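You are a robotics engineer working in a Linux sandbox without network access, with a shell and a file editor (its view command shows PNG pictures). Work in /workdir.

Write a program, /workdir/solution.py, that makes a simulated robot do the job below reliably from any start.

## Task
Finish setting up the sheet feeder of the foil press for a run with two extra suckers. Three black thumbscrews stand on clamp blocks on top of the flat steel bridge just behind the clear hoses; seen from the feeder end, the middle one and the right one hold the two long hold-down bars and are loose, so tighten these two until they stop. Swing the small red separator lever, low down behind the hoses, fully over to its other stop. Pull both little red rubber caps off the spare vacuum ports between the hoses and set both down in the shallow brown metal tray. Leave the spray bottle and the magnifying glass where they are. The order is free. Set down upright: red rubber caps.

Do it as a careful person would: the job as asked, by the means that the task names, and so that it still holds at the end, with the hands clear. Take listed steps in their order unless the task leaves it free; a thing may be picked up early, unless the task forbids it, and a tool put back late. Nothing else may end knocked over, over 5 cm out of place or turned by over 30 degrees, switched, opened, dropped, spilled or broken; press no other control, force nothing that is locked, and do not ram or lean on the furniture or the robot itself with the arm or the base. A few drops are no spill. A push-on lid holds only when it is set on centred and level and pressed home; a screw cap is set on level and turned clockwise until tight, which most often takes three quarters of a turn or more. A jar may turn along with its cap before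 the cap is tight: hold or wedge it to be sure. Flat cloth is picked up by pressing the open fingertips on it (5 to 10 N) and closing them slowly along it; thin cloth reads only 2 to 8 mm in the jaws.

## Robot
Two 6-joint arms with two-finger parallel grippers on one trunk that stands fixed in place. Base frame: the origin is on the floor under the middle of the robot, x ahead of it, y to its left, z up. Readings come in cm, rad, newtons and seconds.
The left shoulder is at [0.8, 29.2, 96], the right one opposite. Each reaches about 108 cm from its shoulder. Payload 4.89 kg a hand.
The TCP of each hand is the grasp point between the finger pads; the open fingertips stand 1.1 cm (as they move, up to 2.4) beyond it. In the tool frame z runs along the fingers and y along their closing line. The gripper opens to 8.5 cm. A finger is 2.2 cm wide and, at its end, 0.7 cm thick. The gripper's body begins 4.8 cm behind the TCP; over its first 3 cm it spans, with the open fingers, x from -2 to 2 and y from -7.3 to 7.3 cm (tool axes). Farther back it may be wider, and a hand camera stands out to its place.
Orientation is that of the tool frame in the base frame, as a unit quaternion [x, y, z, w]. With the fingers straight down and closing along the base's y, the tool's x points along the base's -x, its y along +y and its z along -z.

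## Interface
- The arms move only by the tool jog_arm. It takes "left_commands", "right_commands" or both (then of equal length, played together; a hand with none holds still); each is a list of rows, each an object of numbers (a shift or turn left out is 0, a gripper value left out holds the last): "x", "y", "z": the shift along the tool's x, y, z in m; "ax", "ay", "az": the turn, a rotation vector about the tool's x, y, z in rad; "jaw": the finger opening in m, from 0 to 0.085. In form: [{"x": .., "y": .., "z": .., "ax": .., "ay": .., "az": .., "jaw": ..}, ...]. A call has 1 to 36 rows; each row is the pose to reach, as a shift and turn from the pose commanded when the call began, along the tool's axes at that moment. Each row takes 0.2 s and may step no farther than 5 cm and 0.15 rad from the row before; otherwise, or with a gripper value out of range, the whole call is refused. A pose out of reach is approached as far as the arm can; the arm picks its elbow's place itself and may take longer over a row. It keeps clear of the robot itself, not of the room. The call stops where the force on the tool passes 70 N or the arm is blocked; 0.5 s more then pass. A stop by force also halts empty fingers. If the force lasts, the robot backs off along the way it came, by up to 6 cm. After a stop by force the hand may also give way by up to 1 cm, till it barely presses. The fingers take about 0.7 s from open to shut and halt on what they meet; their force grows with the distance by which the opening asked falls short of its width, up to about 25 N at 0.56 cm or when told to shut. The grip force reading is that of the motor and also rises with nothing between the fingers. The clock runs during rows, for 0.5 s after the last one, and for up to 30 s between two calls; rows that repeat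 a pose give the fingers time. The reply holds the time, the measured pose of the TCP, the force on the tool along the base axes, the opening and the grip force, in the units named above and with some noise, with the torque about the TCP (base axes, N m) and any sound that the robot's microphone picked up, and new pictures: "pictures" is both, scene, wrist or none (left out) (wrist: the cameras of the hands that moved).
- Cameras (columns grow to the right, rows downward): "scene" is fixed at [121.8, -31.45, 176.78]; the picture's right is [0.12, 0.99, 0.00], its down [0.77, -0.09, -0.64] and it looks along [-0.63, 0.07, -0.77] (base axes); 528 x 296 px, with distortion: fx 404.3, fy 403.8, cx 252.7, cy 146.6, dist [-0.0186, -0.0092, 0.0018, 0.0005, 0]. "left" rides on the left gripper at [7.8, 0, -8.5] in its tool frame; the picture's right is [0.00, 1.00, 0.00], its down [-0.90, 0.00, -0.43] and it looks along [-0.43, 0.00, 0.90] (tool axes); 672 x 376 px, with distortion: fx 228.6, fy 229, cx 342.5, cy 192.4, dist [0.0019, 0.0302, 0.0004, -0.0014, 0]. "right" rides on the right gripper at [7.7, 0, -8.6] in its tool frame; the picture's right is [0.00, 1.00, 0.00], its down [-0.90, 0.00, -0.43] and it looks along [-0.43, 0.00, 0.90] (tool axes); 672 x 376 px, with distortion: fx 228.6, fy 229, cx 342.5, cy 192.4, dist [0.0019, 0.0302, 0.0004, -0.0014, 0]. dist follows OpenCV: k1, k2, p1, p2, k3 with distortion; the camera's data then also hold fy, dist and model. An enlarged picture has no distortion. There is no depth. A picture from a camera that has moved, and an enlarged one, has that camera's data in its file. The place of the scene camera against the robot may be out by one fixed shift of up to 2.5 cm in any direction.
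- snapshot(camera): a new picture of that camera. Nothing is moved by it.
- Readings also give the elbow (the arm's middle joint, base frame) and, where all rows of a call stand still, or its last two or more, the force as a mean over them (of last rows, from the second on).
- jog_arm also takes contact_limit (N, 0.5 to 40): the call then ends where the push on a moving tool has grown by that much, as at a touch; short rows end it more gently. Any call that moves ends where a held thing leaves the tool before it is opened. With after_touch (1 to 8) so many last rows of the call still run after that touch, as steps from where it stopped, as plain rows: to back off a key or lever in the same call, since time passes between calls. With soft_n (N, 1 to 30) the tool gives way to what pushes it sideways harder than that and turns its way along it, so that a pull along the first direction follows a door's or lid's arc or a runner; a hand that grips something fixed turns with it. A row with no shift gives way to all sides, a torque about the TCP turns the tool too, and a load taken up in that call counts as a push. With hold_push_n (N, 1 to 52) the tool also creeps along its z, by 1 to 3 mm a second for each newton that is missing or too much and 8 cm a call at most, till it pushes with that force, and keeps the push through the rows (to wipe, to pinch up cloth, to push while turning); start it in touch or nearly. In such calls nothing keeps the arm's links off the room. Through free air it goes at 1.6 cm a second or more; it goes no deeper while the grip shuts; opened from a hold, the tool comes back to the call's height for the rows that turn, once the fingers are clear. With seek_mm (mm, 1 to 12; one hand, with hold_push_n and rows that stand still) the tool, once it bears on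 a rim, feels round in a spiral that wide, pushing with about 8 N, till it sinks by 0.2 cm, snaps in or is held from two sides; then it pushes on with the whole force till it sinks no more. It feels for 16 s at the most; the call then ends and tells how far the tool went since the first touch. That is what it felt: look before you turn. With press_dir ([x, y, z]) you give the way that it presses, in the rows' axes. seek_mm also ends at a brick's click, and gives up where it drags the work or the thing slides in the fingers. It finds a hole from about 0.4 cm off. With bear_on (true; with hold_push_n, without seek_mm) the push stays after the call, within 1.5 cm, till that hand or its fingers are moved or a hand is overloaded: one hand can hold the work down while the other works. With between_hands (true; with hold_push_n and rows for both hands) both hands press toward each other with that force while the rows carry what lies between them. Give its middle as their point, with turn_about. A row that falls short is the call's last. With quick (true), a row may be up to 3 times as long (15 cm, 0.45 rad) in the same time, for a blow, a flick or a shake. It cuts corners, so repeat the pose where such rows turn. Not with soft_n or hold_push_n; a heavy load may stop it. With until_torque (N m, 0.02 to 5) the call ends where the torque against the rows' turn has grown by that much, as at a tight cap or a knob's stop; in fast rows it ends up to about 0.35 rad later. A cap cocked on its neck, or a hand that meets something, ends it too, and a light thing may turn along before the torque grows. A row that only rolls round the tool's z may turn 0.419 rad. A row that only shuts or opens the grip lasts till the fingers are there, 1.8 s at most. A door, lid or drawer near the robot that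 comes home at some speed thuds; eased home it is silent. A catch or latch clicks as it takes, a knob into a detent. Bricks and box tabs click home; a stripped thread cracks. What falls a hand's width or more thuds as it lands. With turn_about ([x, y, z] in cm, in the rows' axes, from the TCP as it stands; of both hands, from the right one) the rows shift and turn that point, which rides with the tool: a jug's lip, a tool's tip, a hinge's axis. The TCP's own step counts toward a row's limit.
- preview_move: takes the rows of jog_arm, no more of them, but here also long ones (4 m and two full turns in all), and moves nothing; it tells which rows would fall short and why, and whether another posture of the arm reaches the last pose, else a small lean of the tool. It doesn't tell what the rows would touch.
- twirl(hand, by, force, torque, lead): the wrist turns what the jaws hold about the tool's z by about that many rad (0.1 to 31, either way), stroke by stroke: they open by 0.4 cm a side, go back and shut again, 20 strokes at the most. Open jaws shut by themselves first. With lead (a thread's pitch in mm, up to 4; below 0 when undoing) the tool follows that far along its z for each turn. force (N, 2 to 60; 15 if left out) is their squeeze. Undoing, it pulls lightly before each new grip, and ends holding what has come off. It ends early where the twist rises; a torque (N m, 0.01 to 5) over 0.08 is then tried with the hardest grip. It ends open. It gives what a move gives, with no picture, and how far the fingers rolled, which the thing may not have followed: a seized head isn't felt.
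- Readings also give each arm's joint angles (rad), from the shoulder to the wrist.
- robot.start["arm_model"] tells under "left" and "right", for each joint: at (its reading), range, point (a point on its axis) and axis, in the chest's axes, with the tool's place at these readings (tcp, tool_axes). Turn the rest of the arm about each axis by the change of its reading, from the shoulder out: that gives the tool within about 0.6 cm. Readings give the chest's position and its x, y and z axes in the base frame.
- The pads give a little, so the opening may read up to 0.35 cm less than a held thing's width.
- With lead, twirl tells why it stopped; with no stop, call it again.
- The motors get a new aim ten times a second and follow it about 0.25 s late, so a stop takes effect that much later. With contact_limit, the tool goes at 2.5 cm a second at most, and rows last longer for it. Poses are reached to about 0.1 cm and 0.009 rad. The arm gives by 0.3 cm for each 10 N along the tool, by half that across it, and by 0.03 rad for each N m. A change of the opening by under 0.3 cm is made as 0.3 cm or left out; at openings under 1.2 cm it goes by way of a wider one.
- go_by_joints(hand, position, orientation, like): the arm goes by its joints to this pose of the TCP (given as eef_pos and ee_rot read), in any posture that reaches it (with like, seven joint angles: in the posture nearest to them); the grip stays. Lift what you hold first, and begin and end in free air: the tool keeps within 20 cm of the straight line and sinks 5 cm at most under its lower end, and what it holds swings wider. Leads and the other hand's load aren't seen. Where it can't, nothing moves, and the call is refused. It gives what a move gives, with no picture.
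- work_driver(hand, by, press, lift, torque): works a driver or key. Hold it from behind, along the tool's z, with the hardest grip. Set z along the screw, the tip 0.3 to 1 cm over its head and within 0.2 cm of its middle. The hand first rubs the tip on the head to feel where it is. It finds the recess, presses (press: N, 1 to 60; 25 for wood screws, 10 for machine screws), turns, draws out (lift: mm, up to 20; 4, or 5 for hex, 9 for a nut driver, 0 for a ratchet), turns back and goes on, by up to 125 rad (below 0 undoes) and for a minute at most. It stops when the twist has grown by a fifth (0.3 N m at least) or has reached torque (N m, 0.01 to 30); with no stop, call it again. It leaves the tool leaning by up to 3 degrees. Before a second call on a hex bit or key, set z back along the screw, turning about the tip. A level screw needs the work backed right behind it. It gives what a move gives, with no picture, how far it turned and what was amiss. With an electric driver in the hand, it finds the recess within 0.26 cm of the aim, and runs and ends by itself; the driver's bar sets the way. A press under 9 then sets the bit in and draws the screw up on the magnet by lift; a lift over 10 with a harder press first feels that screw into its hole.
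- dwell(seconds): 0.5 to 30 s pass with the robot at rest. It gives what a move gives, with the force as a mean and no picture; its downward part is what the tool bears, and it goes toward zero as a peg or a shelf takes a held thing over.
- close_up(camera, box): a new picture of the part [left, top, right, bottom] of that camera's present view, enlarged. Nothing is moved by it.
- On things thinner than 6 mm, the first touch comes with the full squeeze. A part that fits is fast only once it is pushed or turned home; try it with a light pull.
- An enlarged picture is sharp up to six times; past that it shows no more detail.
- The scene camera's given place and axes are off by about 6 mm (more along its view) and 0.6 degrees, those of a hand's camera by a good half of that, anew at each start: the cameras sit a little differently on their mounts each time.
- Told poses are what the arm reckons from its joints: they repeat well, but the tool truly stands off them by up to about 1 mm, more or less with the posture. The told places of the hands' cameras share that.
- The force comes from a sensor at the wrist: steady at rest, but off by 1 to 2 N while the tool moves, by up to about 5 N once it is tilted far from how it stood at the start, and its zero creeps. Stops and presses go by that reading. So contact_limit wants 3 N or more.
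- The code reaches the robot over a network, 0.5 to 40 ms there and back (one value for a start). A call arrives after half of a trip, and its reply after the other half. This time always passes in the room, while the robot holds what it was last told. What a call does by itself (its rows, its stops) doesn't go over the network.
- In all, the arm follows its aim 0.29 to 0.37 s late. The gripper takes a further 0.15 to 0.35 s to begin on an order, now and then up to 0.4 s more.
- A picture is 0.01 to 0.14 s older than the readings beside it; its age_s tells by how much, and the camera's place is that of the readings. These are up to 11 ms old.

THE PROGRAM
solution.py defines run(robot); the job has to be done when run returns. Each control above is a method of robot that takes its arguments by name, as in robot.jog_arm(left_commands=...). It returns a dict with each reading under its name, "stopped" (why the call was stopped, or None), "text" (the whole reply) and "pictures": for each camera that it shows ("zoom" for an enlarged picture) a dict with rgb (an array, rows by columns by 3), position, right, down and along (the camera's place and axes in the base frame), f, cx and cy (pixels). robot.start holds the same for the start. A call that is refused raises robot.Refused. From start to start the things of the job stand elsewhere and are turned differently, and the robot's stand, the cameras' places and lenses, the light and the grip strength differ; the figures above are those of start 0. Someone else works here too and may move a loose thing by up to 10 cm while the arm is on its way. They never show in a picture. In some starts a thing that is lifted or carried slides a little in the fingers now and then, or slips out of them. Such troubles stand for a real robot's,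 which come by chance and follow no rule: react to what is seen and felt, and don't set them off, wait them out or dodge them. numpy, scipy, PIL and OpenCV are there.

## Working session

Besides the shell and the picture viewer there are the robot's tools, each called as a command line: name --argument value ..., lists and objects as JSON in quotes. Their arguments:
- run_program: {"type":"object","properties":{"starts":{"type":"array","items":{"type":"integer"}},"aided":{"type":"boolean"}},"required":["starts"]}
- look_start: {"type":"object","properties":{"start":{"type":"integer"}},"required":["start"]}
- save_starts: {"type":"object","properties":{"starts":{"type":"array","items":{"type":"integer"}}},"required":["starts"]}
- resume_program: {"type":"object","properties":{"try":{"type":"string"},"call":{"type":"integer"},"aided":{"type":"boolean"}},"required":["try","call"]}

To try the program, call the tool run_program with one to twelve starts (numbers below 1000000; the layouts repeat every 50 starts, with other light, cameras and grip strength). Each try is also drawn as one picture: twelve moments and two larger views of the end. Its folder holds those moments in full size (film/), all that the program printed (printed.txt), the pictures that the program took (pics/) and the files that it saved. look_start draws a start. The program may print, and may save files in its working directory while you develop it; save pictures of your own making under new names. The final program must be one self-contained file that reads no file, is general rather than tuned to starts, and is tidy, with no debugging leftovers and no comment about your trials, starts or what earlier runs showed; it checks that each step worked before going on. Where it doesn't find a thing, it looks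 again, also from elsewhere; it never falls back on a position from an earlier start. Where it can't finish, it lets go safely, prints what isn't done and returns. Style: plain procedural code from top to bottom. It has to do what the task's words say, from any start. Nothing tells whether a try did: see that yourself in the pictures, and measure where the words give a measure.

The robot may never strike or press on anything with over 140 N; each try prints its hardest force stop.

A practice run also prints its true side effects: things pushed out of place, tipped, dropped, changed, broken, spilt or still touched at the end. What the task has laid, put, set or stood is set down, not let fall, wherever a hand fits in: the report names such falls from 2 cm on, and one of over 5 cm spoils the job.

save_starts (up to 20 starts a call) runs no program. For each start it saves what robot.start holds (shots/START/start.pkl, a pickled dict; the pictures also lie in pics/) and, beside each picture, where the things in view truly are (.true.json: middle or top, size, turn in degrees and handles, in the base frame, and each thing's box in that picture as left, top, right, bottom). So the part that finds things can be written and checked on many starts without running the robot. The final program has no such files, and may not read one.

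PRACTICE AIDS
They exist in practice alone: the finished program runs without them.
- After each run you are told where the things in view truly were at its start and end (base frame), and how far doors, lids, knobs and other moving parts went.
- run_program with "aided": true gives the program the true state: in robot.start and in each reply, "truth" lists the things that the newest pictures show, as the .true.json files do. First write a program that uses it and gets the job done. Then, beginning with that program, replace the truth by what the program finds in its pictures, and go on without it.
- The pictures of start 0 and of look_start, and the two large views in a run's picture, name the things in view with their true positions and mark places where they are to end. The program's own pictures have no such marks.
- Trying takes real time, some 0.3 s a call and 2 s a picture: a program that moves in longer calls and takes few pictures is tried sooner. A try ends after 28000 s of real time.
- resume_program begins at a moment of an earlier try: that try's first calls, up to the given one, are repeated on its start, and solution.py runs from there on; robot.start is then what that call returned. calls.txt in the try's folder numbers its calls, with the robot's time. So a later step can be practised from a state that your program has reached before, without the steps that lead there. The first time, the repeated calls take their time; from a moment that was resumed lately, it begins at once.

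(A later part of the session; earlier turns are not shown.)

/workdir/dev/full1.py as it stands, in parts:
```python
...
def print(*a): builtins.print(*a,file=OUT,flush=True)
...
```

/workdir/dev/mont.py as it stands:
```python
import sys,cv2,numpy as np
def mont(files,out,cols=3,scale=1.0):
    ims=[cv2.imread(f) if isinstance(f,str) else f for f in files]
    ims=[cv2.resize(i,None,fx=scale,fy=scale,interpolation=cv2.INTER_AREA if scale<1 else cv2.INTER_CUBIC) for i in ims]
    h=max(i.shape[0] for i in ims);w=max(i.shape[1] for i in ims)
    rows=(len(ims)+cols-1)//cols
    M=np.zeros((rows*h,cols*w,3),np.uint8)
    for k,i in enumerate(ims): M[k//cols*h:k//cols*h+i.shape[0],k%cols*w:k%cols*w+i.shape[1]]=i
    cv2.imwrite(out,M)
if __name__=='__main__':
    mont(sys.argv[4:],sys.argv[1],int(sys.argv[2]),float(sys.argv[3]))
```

View /tmp/m.png

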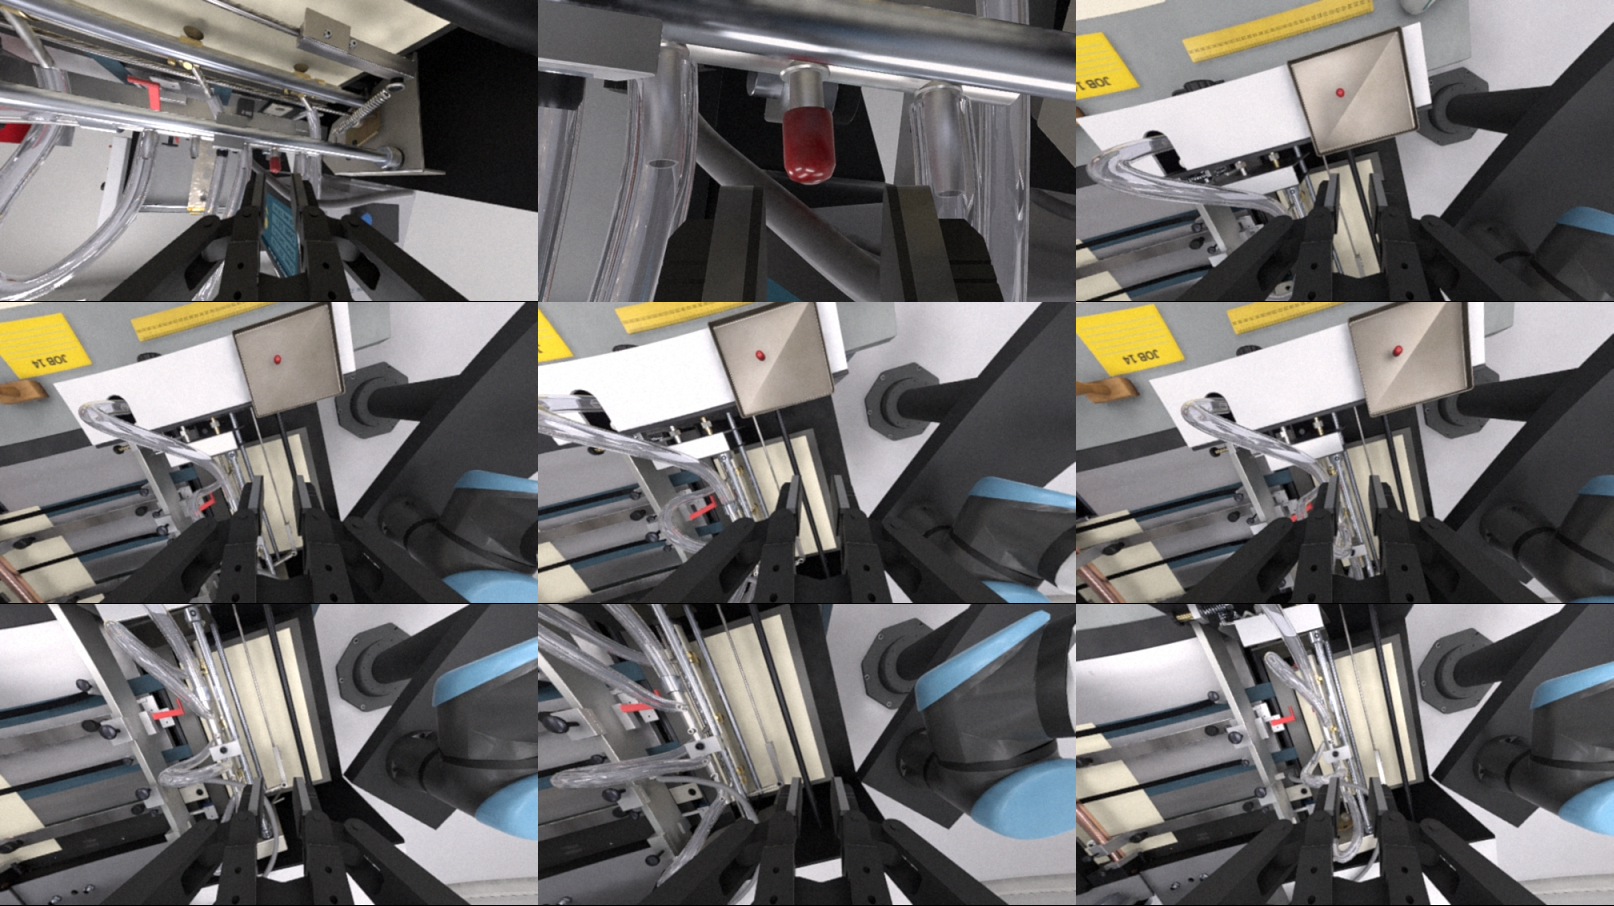

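```bash
cd /workdir; for s in 041_start7003 041_start7061 041_start7115 041_start7192 041_start7224 041_start7280 041_start7336 041_start7393 041_start7445 035_start4{0,1,3,4,5,6,7,8,9}; do echo "$s calls $(wc -l < runs/$s/calls.txt) left pics: $(ls runs/$s/pics | grep '_left.png' | sed 's/_left.png//' | tr '\n' ' ') | $(cat runs/$s/printed.txt)"; done
cat > solution.py <<'E'
def run(robot):
    print(robot.start['text'])
    print(robot.start['stopped'])
E
```

```text
041_start7003 calls 136 left pics: 000 006 009 012 016 023 029 036 062 066 093 101 109 114 127 135 141 153 162  | All done.
041_start7061 calls 155 left pics: 000 006 009 012 016 023 029 036 062 090 098 106 111 124 132 138 150 160 176 184  | All done.
041_start7115 calls 148 left pics: 000 006 009 011 016 022 028 035 061 089 096 104 109 122 130 136 146 153 165 173  | All done.
041_start7192 calls 136 left pics: 000 006 009 012 016 023 028 035 061 065 094 101 109 114 126 135 141 153 161  | All done.
041_start7224 calls 133 left pics: 000 006 009 011 016 022 028 035 062 089 097 105 110 123 131 137 149 158  | All done.
041_start7280 calls 133 left pics: 000 006 009 012 016 023 029 036 062 090 098 106 111 124 132 138 150 159  | All done.
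041_start7336 calls 141 left pics: 000 006 009 012 016 023 029 036 070 073 100 108 115 120 133 142 148 160 168  | All done.
041_start7393 calls 133 left pics: 000 006 009 011 016 023 028 035 061 089 096 104 109 121 130 136 149 157  | All done.
041_start7445 calls 133 left pics: 000 006 008 011 015 022 028 035 061 090 097 105 110 122 131 137 149 158  | All done.
035_start40 calls 136 left pics: 000 006 009 011 016 023 028 035 063 066 095 102 110 115 127 136 142 154 163  | All done.
035_start41 calls 136 left pics: 000 006 009 011 016 022 028 035 061 065 093 101 109 114 126 135 141 153 161  | All done.
035_start43 calls 137 left pics: 000 006 009 011 016 023 028 035 061 095 103 110 115 128 137 143 155 163  | All done.
035_start44 calls 139 left pics: 000 006 009 011 016 023 028 035 061 089 096 104 109 121 130 136 148 152 164  | All done.
035_start45 calls 133 left pics: 000 006 009 012 016 023 029 036 062 091 098 106 111 123 132 138 150 158  | All done.
035_start46 calls 133 left pics: 000 006 009 011 016 023 028 035 062 090 097 105 110 123 131 137 149 158  | All done.
035_start47 calls 133 left pics: 000 006 009 011 016 023 028 035 063 091 098 106 111 124 132 138 150 159  | All done.
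035_start48 calls 133 left pics: 000 006 009 011 016 023 028 035 061 089 096 104 109 121 130 136 149 157  | All done.
035_start49 calls 133 left pics: 000 006 009 011 016 023 028 035 062 089 097 105 110 123 131 137 149 158  | All done.
```

resume_program --try "041_start7497" --call 122

```text
start 7497: the program ran to its end; ended at 203 s after 0 calls; force stops 0; side effects: none; picture: runs/042_start7497/film.png
truly, at the start (base frame, cm): near left bar thumbscrew middle [55.6, 71.1, 96.8], turned to 60.0 degrees (shut 0.0, open 120.0); red separator lever middle [57.6, 56.9, 92.6], turned to 0.0 degrees (shut 0.0, open 40.0); near right bar thumbscrew middle [63.0, 63.7, 96.9], turned to 60.0 degrees (shut 0.0, open 120.0); right red port cap middle [48.6, 56.1, 98.2], turned -46.0 degrees; shallow parts tray top [56.6, 26.9, 99.4], turned -45.0 degrees; left red port cap middle [43.6, 61.1, 98.2], turned -46.0 degrees; spray bottle middle [55.5, 5.9, 101.5], turned 84.0 degrees; magnifying glass middle [67.9, -5.7, 88.9], turned -40.0 degrees; middle sucker hose middle [48.0, 59.0, 102.2]; right sucker hose middle [55.5, 51.4, 101.6]; spray bottle trigger middle [55.1, 2.3, 110.5], turned to -0.0 degrees (shut 0.0, open 20.0); left sucker hose middle [41.1, 66.0, 101.2]; main vacuum hose middle [66.0, 45.6, 101.3]; sucker carriage middle [48.5, 57.9, 90.2], slid to -0.0 (shut 0.0, open 5.0); sucker bar middle [49.2, 56.6, 89.8], slid to -0.02 (shut 0.0, open 0.8); grey sensor cable middle [40.1, 75.2, 99.1]
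truly, at the end (base frame, cm): near left bar thumbscrew middle [55.6, 71.1, 96.8], turned to 0.0 degrees (shut 0.0, open 120.0); red separator lever middle [58.3, 57.6, 92.2], turned to 40.0 degrees (shut 0.0, open 40.0); near right bar thumbscrew middle [63.0, 63.7, 96.9], turned to -0.0 degrees (shut 0.0, open 120.0); right red port cap middle [58.4, 27.3, 100.2], turned -135.0 degrees; shallow parts tray top [56.6, 26.9, 99.4], turned -45.0 degrees; left red port cap middle [61.8, 48.3, 87.4], turned -72.0 degrees; spray bottle middle [55.5, 5.9, 101.5], turned 84.0 degrees; magnifying glass middle [67.9, -5.7, 88.9], turned -40.0 degrees; right sucker hose middle [55.5, 51.4, 101.6]; shallow parts tray middle [56.6, 26.9, 99.7], turned -45.0 degrees; main vacuum hose middle [66.0, 45.6, 101.3]; middle sucker hose middle [48.0, 59.0, 102.2]; sucker bar middle [49.2, 56.6, 89.8], slid to -0.02 (shut 0.0, open 0.8); blank cream card middle [44.8, 53.3, 87.0], its own corners [[26.9, 56.4, 87.0], [47.9, 35.4, 87.0], [62.7, 50.3, 87.0], [41.7, 71.3, 87.0]], 100% lying open; blank cream card middle [44.8, 53.4, 87.0], its own corners [[26.9, 56.5, 87.0], [47.9, 35.5, 87.0], [62.7, 50.3, 87.0], [41.7, 71.3, 87.0]], 100% lying open; sucker carriage middle [48.5, 57.9, 90.2], slid to -0.0 (shut 0.0, open 5.0)
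truly, parts that move: near left bar thumbscrew turns from 0 (shut) to 120 (open) degrees: 60 at the start, -0 to 60 on the way, 0 at the end; red separator lever turns from 0 (shut) to 40 (open) degrees: 0 at the start, 0 to 40 on the way, 40 at the end; near right bar thumbscrew turns from 0 (shut) to 120 (open) degrees: 60 at the start, -0 to 60.2 on the way, -0 at the end; spray bottle trigger turns from 0 (shut) to 20 (open) degrees: -0 at the start, -0 to -0 on the way, -0 at the end; sucker carriage slides from 0 (shut) to 50 (open) mm: -0 at the start, -0 to -0 on the way, -0 at the end; sucker bar slides from 0 (shut) to 8 (open) mm: -0.2 at the start, -0.2 to -0.2 on the way, -0.2 at the end; pile table slides from 0 (shut) to -100 (open) mm: -0 at the start, -0 to -0 on the way, -0 at the end; middle strap thumbscrew turns from 0 (shut) to 120 (open) degrees: 0 at the start, 0 to 0 on the way, 0 at the end
time_s: 202.7
left_eef_pos: [51.65, 39.74, 104.43]
left_ee_rot: [0.004, 0.976, 0.0, 0.217]
left_force: [-1.6, 0.0, 1.5]
left_mean force: [-1.58, 0.11, 1.5]
left_torque: [-0.02, -0.08, 0.0]
left_grip_width: 2.2
left_finger_force: 0.1
left_joint angles: [-0.325, -0.307, 0.0, 2.248, 2.358, 1.433, -0.304]
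left_elbow: [-6.0, 37.2, 136.5]
right_eef_pos: [32.0, -41.99, 138.04]
right_ee_rot: [0.0, 1.0, -0.001, 0.002]
right_force: [-0.4, 0.2, -0.1]
right_mean force: [-0.39, 0.28, -0.1]
right_torque: [-0.06, -0.05, -0.01]
right_grip_width: 8.51
right_finger_force: 0.0
right_joint angles: [-0.541, -0.393, 0.0, 1.206, 0.817, 1.571, -0.541]
right_elbow: [-7.58, -33.0, 135.28]
left joints allow a turn about the tool's z of: [2.618, -3.316]
chest position: [0.0, -0.01, 96.0]
chest axes: [[1.0, 0.0, 0.0], [0.0, 1.0, 0.0], [0.0, 0.0, 1.0]]
None
```

resume_program --try "041_start7497" --call 121

```text
start 7497: the program ran to its end; ended at 201 s after 0 calls; force stops 0; side effects: none; picture: runs/043_start7497/film.png
truly, at the start (base frame, cm): near left bar thumbscrew middle [55.6, 71.1, 96.8], turned to 60.0 degrees (shut 0.0, open 120.0); red separator lever middle [57.6, 56.9, 92.6], turned to 0.0 degrees (shut 0.0, open 40.0); near right bar thumbscrew middle [63.0, 63.7, 96.9], turned to 60.0 degrees (shut 0.0, open 120.0); right red port cap middle [48.6, 56.1, 98.2], turned -46.0 degrees; shallow parts tray top [56.6, 26.9, 99.4], turned -45.0 degrees; left red port cap middle [43.6, 61.1, 98.2], turned -46.0 degrees; spray bottle middle [55.5, 5.9, 101.5], turned 84.0 degrees; magnifying glass middle [67.9, -5.7, 88.9], turned -40.0 degrees; middle sucker hose middle [48.0, 59.0, 102.2]; right sucker hose middle [55.5, 51.4, 101.6]; spray bottle trigger middle [55.1, 2.3, 110.5], turned to -0.0 degrees (shut 0.0, open 20.0); left sucker hose middle [41.1, 66.0, 101.2]; main vacuum hose middle [66.0, 45.6, 101.3]; sucker carriage middle [48.5, 57.9, 90.2], slid to -0.0 (shut 0.0, open 5.0); sucker bar middle [49.2, 56.6, 89.8], slid to -0.02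 (shut 0.0, open 0.8); grey sensor cable middle [40.1, 75.2, 99.1]
truly, at the end (base frame, cm): near left bar thumbscrew middle [55.6, 71.1, 96.8], turned to 0.0 degrees (shut 0.0, open 120.0); red separator lever middle [58.3, 57.6, 92.2], turned to 40.0 degrees (shut 0.0, open 40.0); near right bar thumbscrew middle [63.0, 63.7, 96.9], turned to -0.0 degrees (shut 0.0, open 120.0); right red port cap middle [58.4, 27.3, 100.2], turned -135.0 degrees; shallow parts tray top [56.6, 26.9, 99.4], turned -45.0 degrees; left red port cap middle [61.8, 48.3, 87.4], turned -73.0 degrees; spray bottle middle [55.5, 5.9, 101.5], turned 84.0 degrees; magnifying glass middle [67.9, -5.7, 88.9], turned -40.0 degrees; right sucker hose middle [55.5, 51.4, 101.6]; shallow parts tray middle [56.6, 26.9, 99.7], turned -45.0 degrees; main vacuum hose middle [66.0, 45.6, 101.3]; middle sucker hose middle [48.0, 59.0, 102.2]; sucker bar middle [49.2, 56.6, 89.8], slid to -0.02 (shut 0.0, open 0.8); blank cream card middle [44.8, 53.3, 87.0], its own corners [[26.9, 56.4, 87.0], [47.9, 35.4, 87.0], [62.7, 50.3, 87.0], [41.7, 71.3, 87.0]], 100% lying open; blank cream card middle [44.8, 53.4, 87.0], its own corners [[26.9, 56.5, 87.0], [47.9, 35.5, 87.0], [62.7, 50.3, 87.0], [41.7, 71.3, 87.0]], 100% lying open; sucker carriage middle [48.5, 57.9, 90.2], slid to -0.0 (shut 0.0, open 5.0)
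truly, parts that move: near left bar thumbscrew turns from 0 (shut) to 120 (open) degrees: 60 at the start, -0 to 60 on the way, 0 at the end; red separator lever turns from 0 (shut) to 40 (open) degrees: 0 at the start, 0 to 40 on the way, 40 at the end; near right bar thumbscrew turns from 0 (shut) to 120 (open) degrees: 60 at the start, -0 to 60.2 on the way, -0 at the end; spray bottle trigger turns from 0 (shut) to 20 (open) degrees: -0 at the start, -0 to -0 on the way, -0 at the end; sucker carriage slides from 0 (shut) to 50 (open) mm: -0 at the start, -0 to -0 on the way, -0 at the end; sucker bar slides from 0 (shut) to 8 (open) mm: -0.2 at the start, -0.2 to -0.2 on the way, -0.2 at the end; pile table slides from 0 (shut) to -100 (open) mm: -0 at the start, -0 to -0 on the way, -0 at the end; middle strap thumbscrew turns from 0 (shut) to 120 (open) degrees: 0 at the start, 0 to 0 on the way, 0 at the end
time_s: 201.1
left_eef_pos: [51.65, 39.74, 104.43]
left_ee_rot: [0.004, 0.976, 0.0, 0.217]
left_force: [-1.7, 0.1, 1.6]
left_torque: [-0.04, -0.08, 0.0]
left_grip_width: 0.0
left_finger_force: 18.8
left_joint angles: [-0.325, -0.307, 0.0, 2.248, 2.358, 1.433, -0.304]
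left_elbow: [-6.0, 37.2, 136.49]
right_eef_pos: [31.98, -41.99, 138.03]
right_ee_rot: [0.0, 1.0, -0.001, 0.002]
right_force: [-0.7, 0.2, -0.1]
right_torque: [-0.05, -0.1, -0.01]
right_grip_width: 8.51
right_finger_force: 0.0
right_joint angles: [-0.541, -0.393, 0.0, 1.206, 0.817, 1.571, -0.541]
right_elbow: [-7.6, -33.0, 135.29]
left joints allow a turn about the tool's z of: [2.618, -3.316]
chest position: [-0.01, -0.01, 96.0]
chest axes: [[1.0, -0.0001, 0.0001], [0.0001, 1.0, 0.0], [-0.0001, 0.0, 1.0]]
stopped in row 8 (left hand): the held thing left the tool; the commanded pose is now the measured one
stopped in row 8 (left hand): the held thing left the tool; the commanded pose is now the measured one
```

```bash
cd /workdir/dev; python -c "
from mont import mont
fs=['../runs/041_start7061/pics/'+n+'_left.png' for n in ['150','160','176','184']]+['../runs/041_start7115/pics/'+n+'_left.png' for n in ['146','153','165','173']]+['../runs/035_start44/pics/'+n+'_left.png' for n in ['148','152','164']]
mont(fs,'/tmp/m.png',4,0.7)
"
```

```text
(no output)
```

```bash
cd /workdir; cp dev/sol_final1.py solution.py; cmp solution.py runs/041_start7497/solution.py && echo restored
```

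```text
restored
```

View /tmp/m.png

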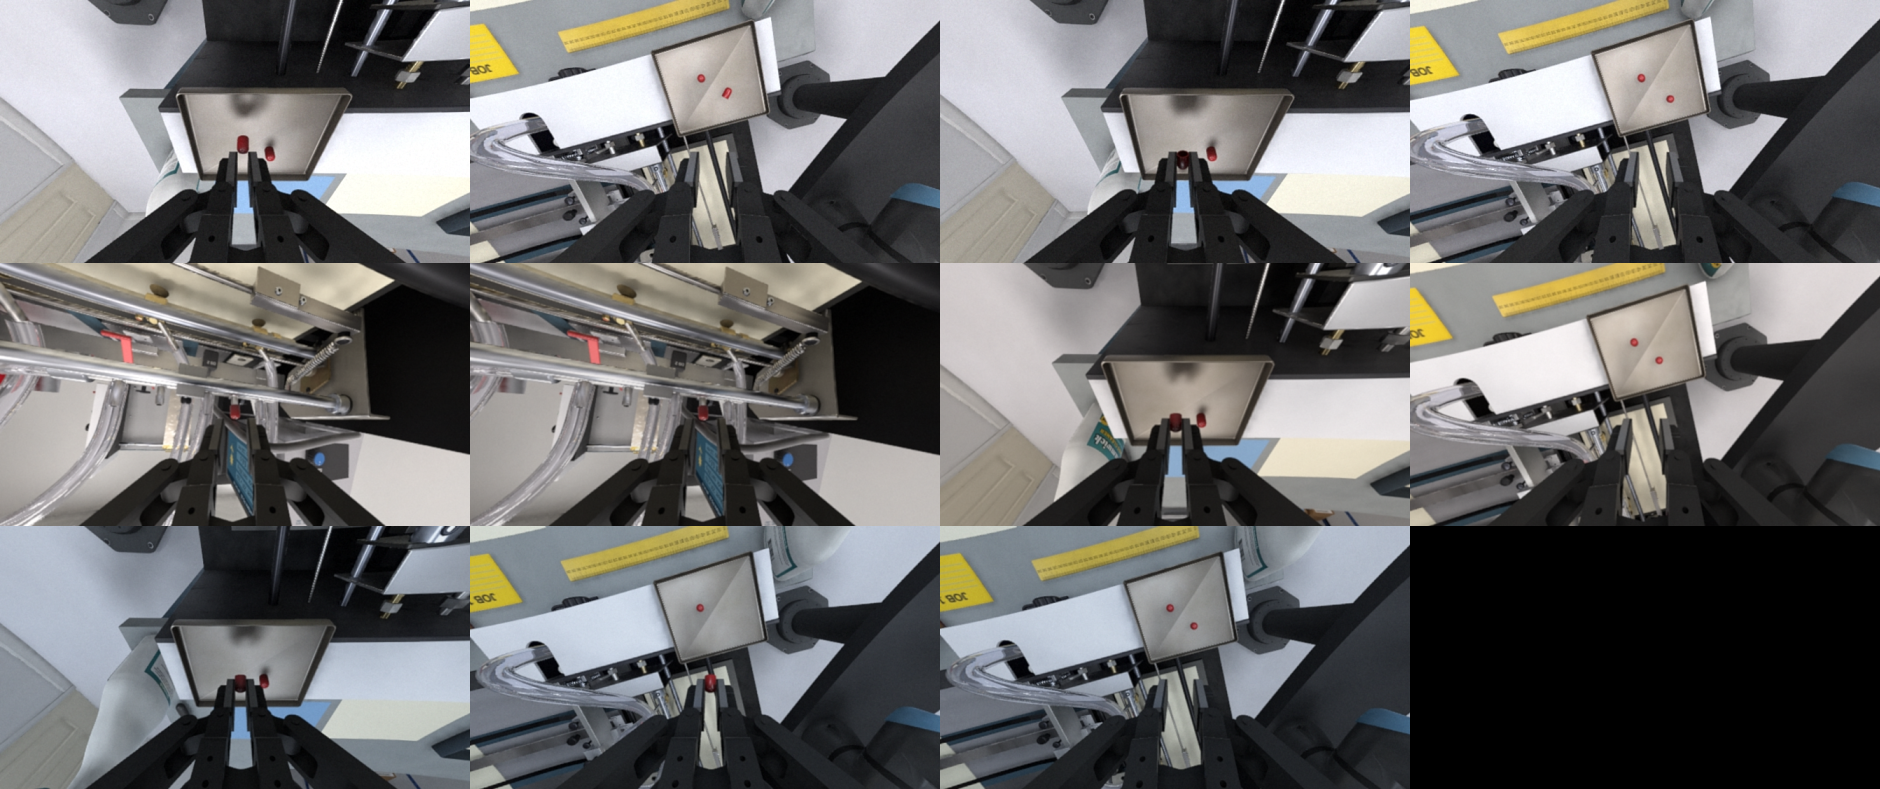

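```bash
cd /workdir; for d in runs/*; do if [ -f $d/log.txt ] && grep -q "left the tool\|thud" $d/log.txt; then echo "== $d: $(tail -1 $d/printed.txt | cut -c1-80)"; grep "left the tool\|thud" $d/log.txt | cut -c1-220; grep '> loose_caps' $d/log.txt | grep '87\.' | cut -c1-160; fi; done 2>/dev/null | tail -90
```

```text
== runs/011_start321: 
tray    t148.1 at [-30.6  -15.54 113.39] err [ 0.   -0.04 -0.01] F [-0.5  1.1 -0.2] T [-0.13 -0.06  0.02] w 0.0 30.0 heard: thud, thud stopped in row 12 (left hand): the held thing left the tool;
== runs/015_start657: 
grip                 t189.1 [-24.68   9.44 103.64] F [-0.2  1.1 -1.3] T [-0.14 -0.09 -0.07] w 2.48 0.0 heard: thud
  > loose_caps [(array([-24.93,   9.57,  87.72]), None)] 0.8s
== runs/016_start1206: Not done: stand both caps in the tray
put_in_tray          t160.2 [-25.67  -3.79 103.99] F [ 0.4 -1.1  0.1] T [0.11 0.09 0.07] w 0.0 16.0 heard: thud stopped in row 4 (left hand): the held thing left the tool; the commanded pose is now the 
  > loose_caps [(array([-26.38,  -0.61,  87.5 ]), 150)] 0.9s
  > loose_caps [(array([-26.37,  -0.62,  87.5 ]), 150)] 1.0s
  > loose_caps [(array([-26.37,  -0.61,  87.5 ]), 150)] 0.9s
  > loose_caps [(array([-26.37,  -0.61,  87.5 ]), 150)] 0.8s
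  > loose_caps [(array([-26.39,  -0.62,  87.5 ]), 150)] 1.0s
  > loose_caps [(array([-26.37,  -0.59,  87.5 ]), 150)] 0.9s
  > loose_caps [(array([-26.38,  -0.58,  87.5 ]), 150)] 0.9s
  > loose_caps [(array([-26.4 ,  -0.64,  87.5 ]), 150)] 0.7s
  > loose_caps [(array([-26.38,  -0.65,  87.5 ]), 150)] 0.8s
  > loose_caps [(array([-26.41,  -0.64,  87.5 ]), 150)] 0.9s
  > loose_caps [(array([-26.41,  -0.61,  87.5 ]), 150)] 0.7s
  > loose_caps [(array([-26.38,  -0.62,  87.5 ]), 150)] 0.7s
  > loose_caps [(array([-26.37,  -0.62,  87.5 ]), 150)] 0.7s
  > loose_caps [(array([-26.37,  -0.63,  87.5 ]), 150)] 0.7s
== runs/018_start1422: 
                     t162.8 [-25.43   2.15 104.48] F [ 0.1 -1.1 -1.6] T [-0.02 -0.06  0.12] w 2.54 0.1 heard: thud
                     t455.8 [-24.88  -8.56 104.57] F [-0.2 -0.6 -1.5] T [ 0.04 -0.09  0.06] w 2.5 0.1 heard: thud
  > loose_caps [(array([-26.11,   7.02,  87.5 ]), 180)] 0.7s
  > loose_caps [(array([-19.6 ,   1.56,  87.5 ]), 200)] 0.6s
  > loose_caps [(array([-19.6 ,   1.57,  87.5 ]), 200)] 0.6s
  > loose_caps [(array([-28.71,   9.7 ,  87.72]), None)] 0.7s
  > loose_caps [(array([-28.72,   9.72,  87.72]), None)] 0.6s
  > loose_caps [(array([-28.69,   9.74,  87.72]), None)] 0.6s
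  > loose_caps [(array([-28.71,   9.71,  87.72]), None)] 0.6s
  > loose_caps [(array([-28.71,   9.73,  87.72]), None)] 0.9s
  > loose_caps [(array([-28.72,   9.71,  87.72]), None)] 0.6s
  > loose_caps [(array([-28.71,   9.71,  87.72]), None)] 0.7s
== runs/019_start1100: 
                     t172.4 [-24.57  -5.87 104.46] F [ 0.6  0.5 -0.4] T [-0.11  0.08  0.01] w 2.52 0.2 heard: thud
pinch_loose/stand_up/settle_caps t272.9 [-29.63 -23.53 104.45] F [0.2 1.1 0.4] T [-0.14  0.04 -0.03] w 0.0 20.3 stopped in row 3 (left hand): the held thing left the tool; the commanded pose is now the 
  > loose_caps [(array([-26.34,   1.17,  87.72]), None)] 0.7s
== runs/020_start1100: 
                     t172.4 [-24.6   -5.84 104.52] F [ 0.4  0.6 -0.5] T [-0.11  0.05  0.  ] w 2.52 0.2 heard: thud
grip/pinch_loose/fetch_from_pile/s t204.3 [-23.89  -1.23  89.76] F [ 1.1  0.1 -0.5] T [-0.04  0.11  0.03] w 0.0 18.3 heard: thud, thud
  > loose_caps [(array([-22.16,  -1.2 ,  87.5 ]), 130)] 0.9s
== runs/021_start1422: 
pinch_loose/stand_up/settle_caps t766.1 [-25.06 -25.69 104.83] F [-0.7  0.3 -1.2] T [-0.04 -0.11 -0.02] w 0.0 18.0 stopped in row 3 (left hand): the held thing left the tool; the commanded pose is now the 
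pinch_loose/stand_up/settle_caps t795.1 [-25.09 -25.76 104.78] F [-1.1 -0.2 -1.1] T [ 0.01 -0.18 -0.04] w 0.0 20.6 stopped in row 3 (left hand): the held thing left the tool; the commanded pose is now the 
== runs/023_start1100: 
pinch_loose/stand_up/settle_caps t511.1 [-33.95 -18.65 104.84] F [-0.7  0.3 -0.5] T [-0.06 -0.1  -0.01] w 0.0 20.4 stopped in row 3 (left hand): the held thing left the tool; the commanded pose is now the 
== runs/024_start1100: 
pinch_loose/stand_up/settle_caps t336.9 [-30.09 -22.34 104.59] F [-0.   0.4 -0.1] T [-0.07  0.02 -0.02] w 0.0 19.8 stopped in row 3 (left hand): the held thing left the tool; the commanded pose is now the 
== runs/025_start1100: 
                     t172.4 [-24.82  -5.83 104.54] F [ 0.5  0.6 -0.5] T [-0.1   0.06  0.  ] w 2.52 0.2 heard: thud
                     t320.0 [-23.99  -1.33 104.42] F [-0.1  0.1 -0.7] T [-0.05 -0.02  0.01] w 2.52 0.0 heard: thud, thud, thud, thud
  > loose_caps [(array([-24.54,  -0.24,  87.5 ]), 270)] 0.6s
== runs/032_start4270: Not done: stand both caps in the tray
clear_of_hoses/pull_cap t197.1 [-24.96  -5.65 104.27] F [-0.8  0.9 -1. ] T [-0.16 -0.05 -0.01] w 0.0 19.7 heard: thud stopped in row 7 (left hand): the held thing left the tool; the commanded pose is now the 
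clear_of_hoses/fetch_from_pile/set t249.6 [-24.81  -8.98 104.44] F [-0.7  0.2 -0.3] T [-0.07 -0.03  0.03] w 0.0 20.2 heard: thud, thud stopped in row 7 (left hand): the held thing left the tool; the commanded pose is now
  > loose_caps [(array([-23.05,  -1.23,  87.72]), None)] 0.6s
== runs/038_start42: False
grip                 t203.2 [-24.74  -8.97 104.44] F [1.8 1.6 0. ] T [-0.21  0.23 -0.14] w 2.24 0.0 heard: thud, thud
== runs/039_start42: False
grip                 t203.2 [-24.74  -8.97 104.44] F [1.8 1.6 0. ] T [-0.21  0.23 -0.14] w 2.24 0.0 heard: thud, thud
```

```bash
cd /workdir/dev; python -c "
from mont import mont
import glob,cv2
ims=[]
for s in ['041_start%d'%n for n in (7003,7061,7115,7192,7224,7280,7336,7393,7445)]+['035_start%d'%n for n in (40,41,43,44,45,46,47,48,49)]:
    f=sorted(glob.glob('../runs/%s/pics/*_left.png'%s))[-1]
    i=cv2.imread(f)[0:230,220:480].copy()
    cv2.putText(i,s[9:],(5,20),0,0.7,(255,0,0),2)
    ims.append(i)
mont(ims,'/tmp/m.png',6,1.1)
"
```

```text
(no output)
```

View /tmp/m.png

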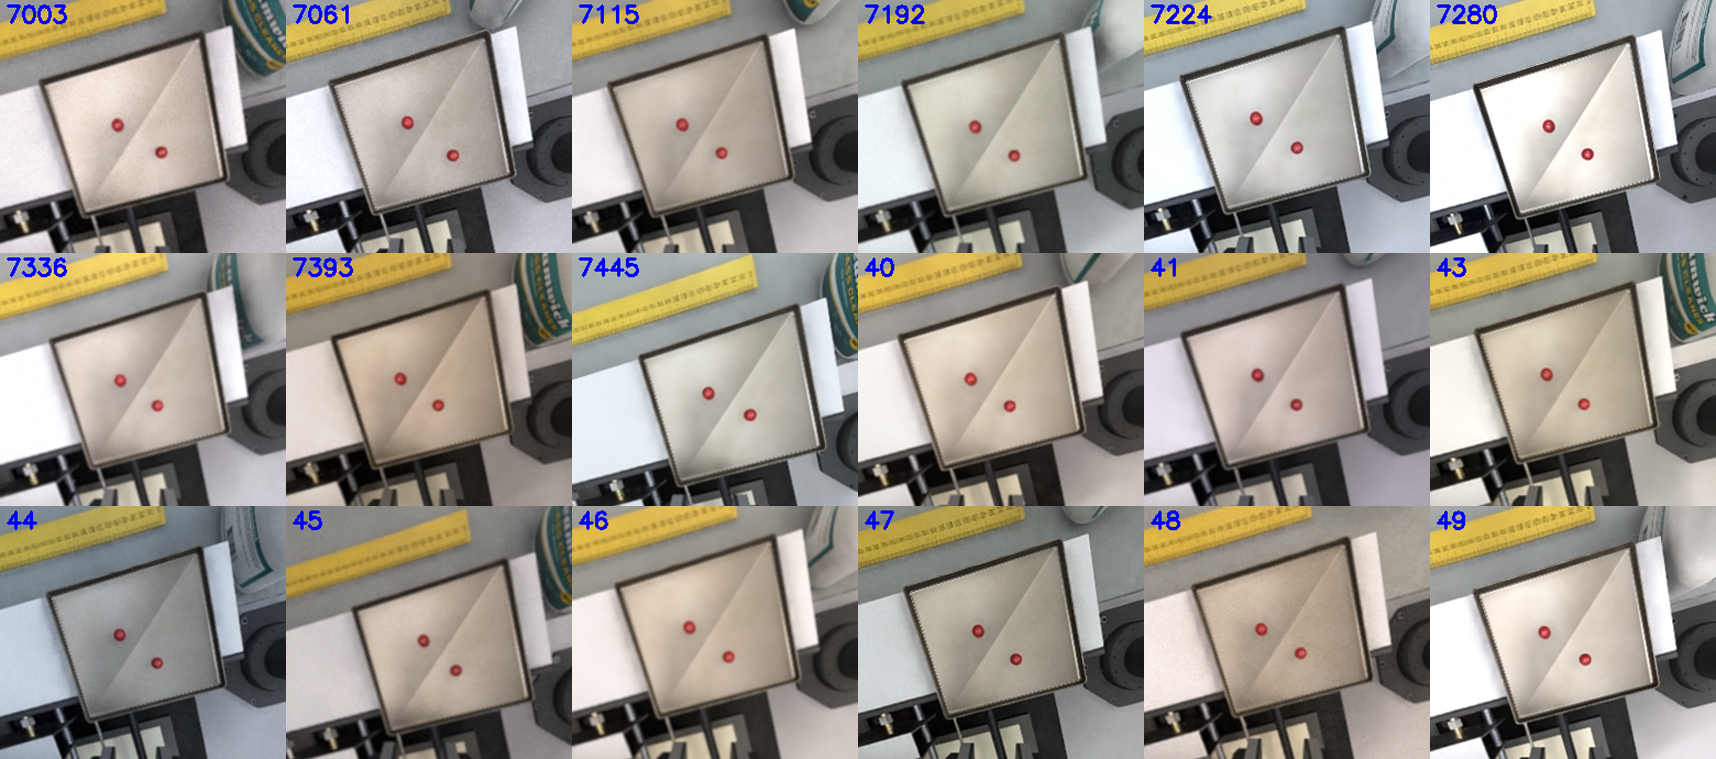

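```bash
cd /workdir; cmp solution.py runs/035_start40/solution.py && cmp solution.py runs/041_start7003/solution.py && python -c "import ast;ast.parse(open('solution.py').read());print('tested file in place')"; grep -n "open(\|truth\|pickle\|imwrite" solution.py
```

```text
tested file in place
```

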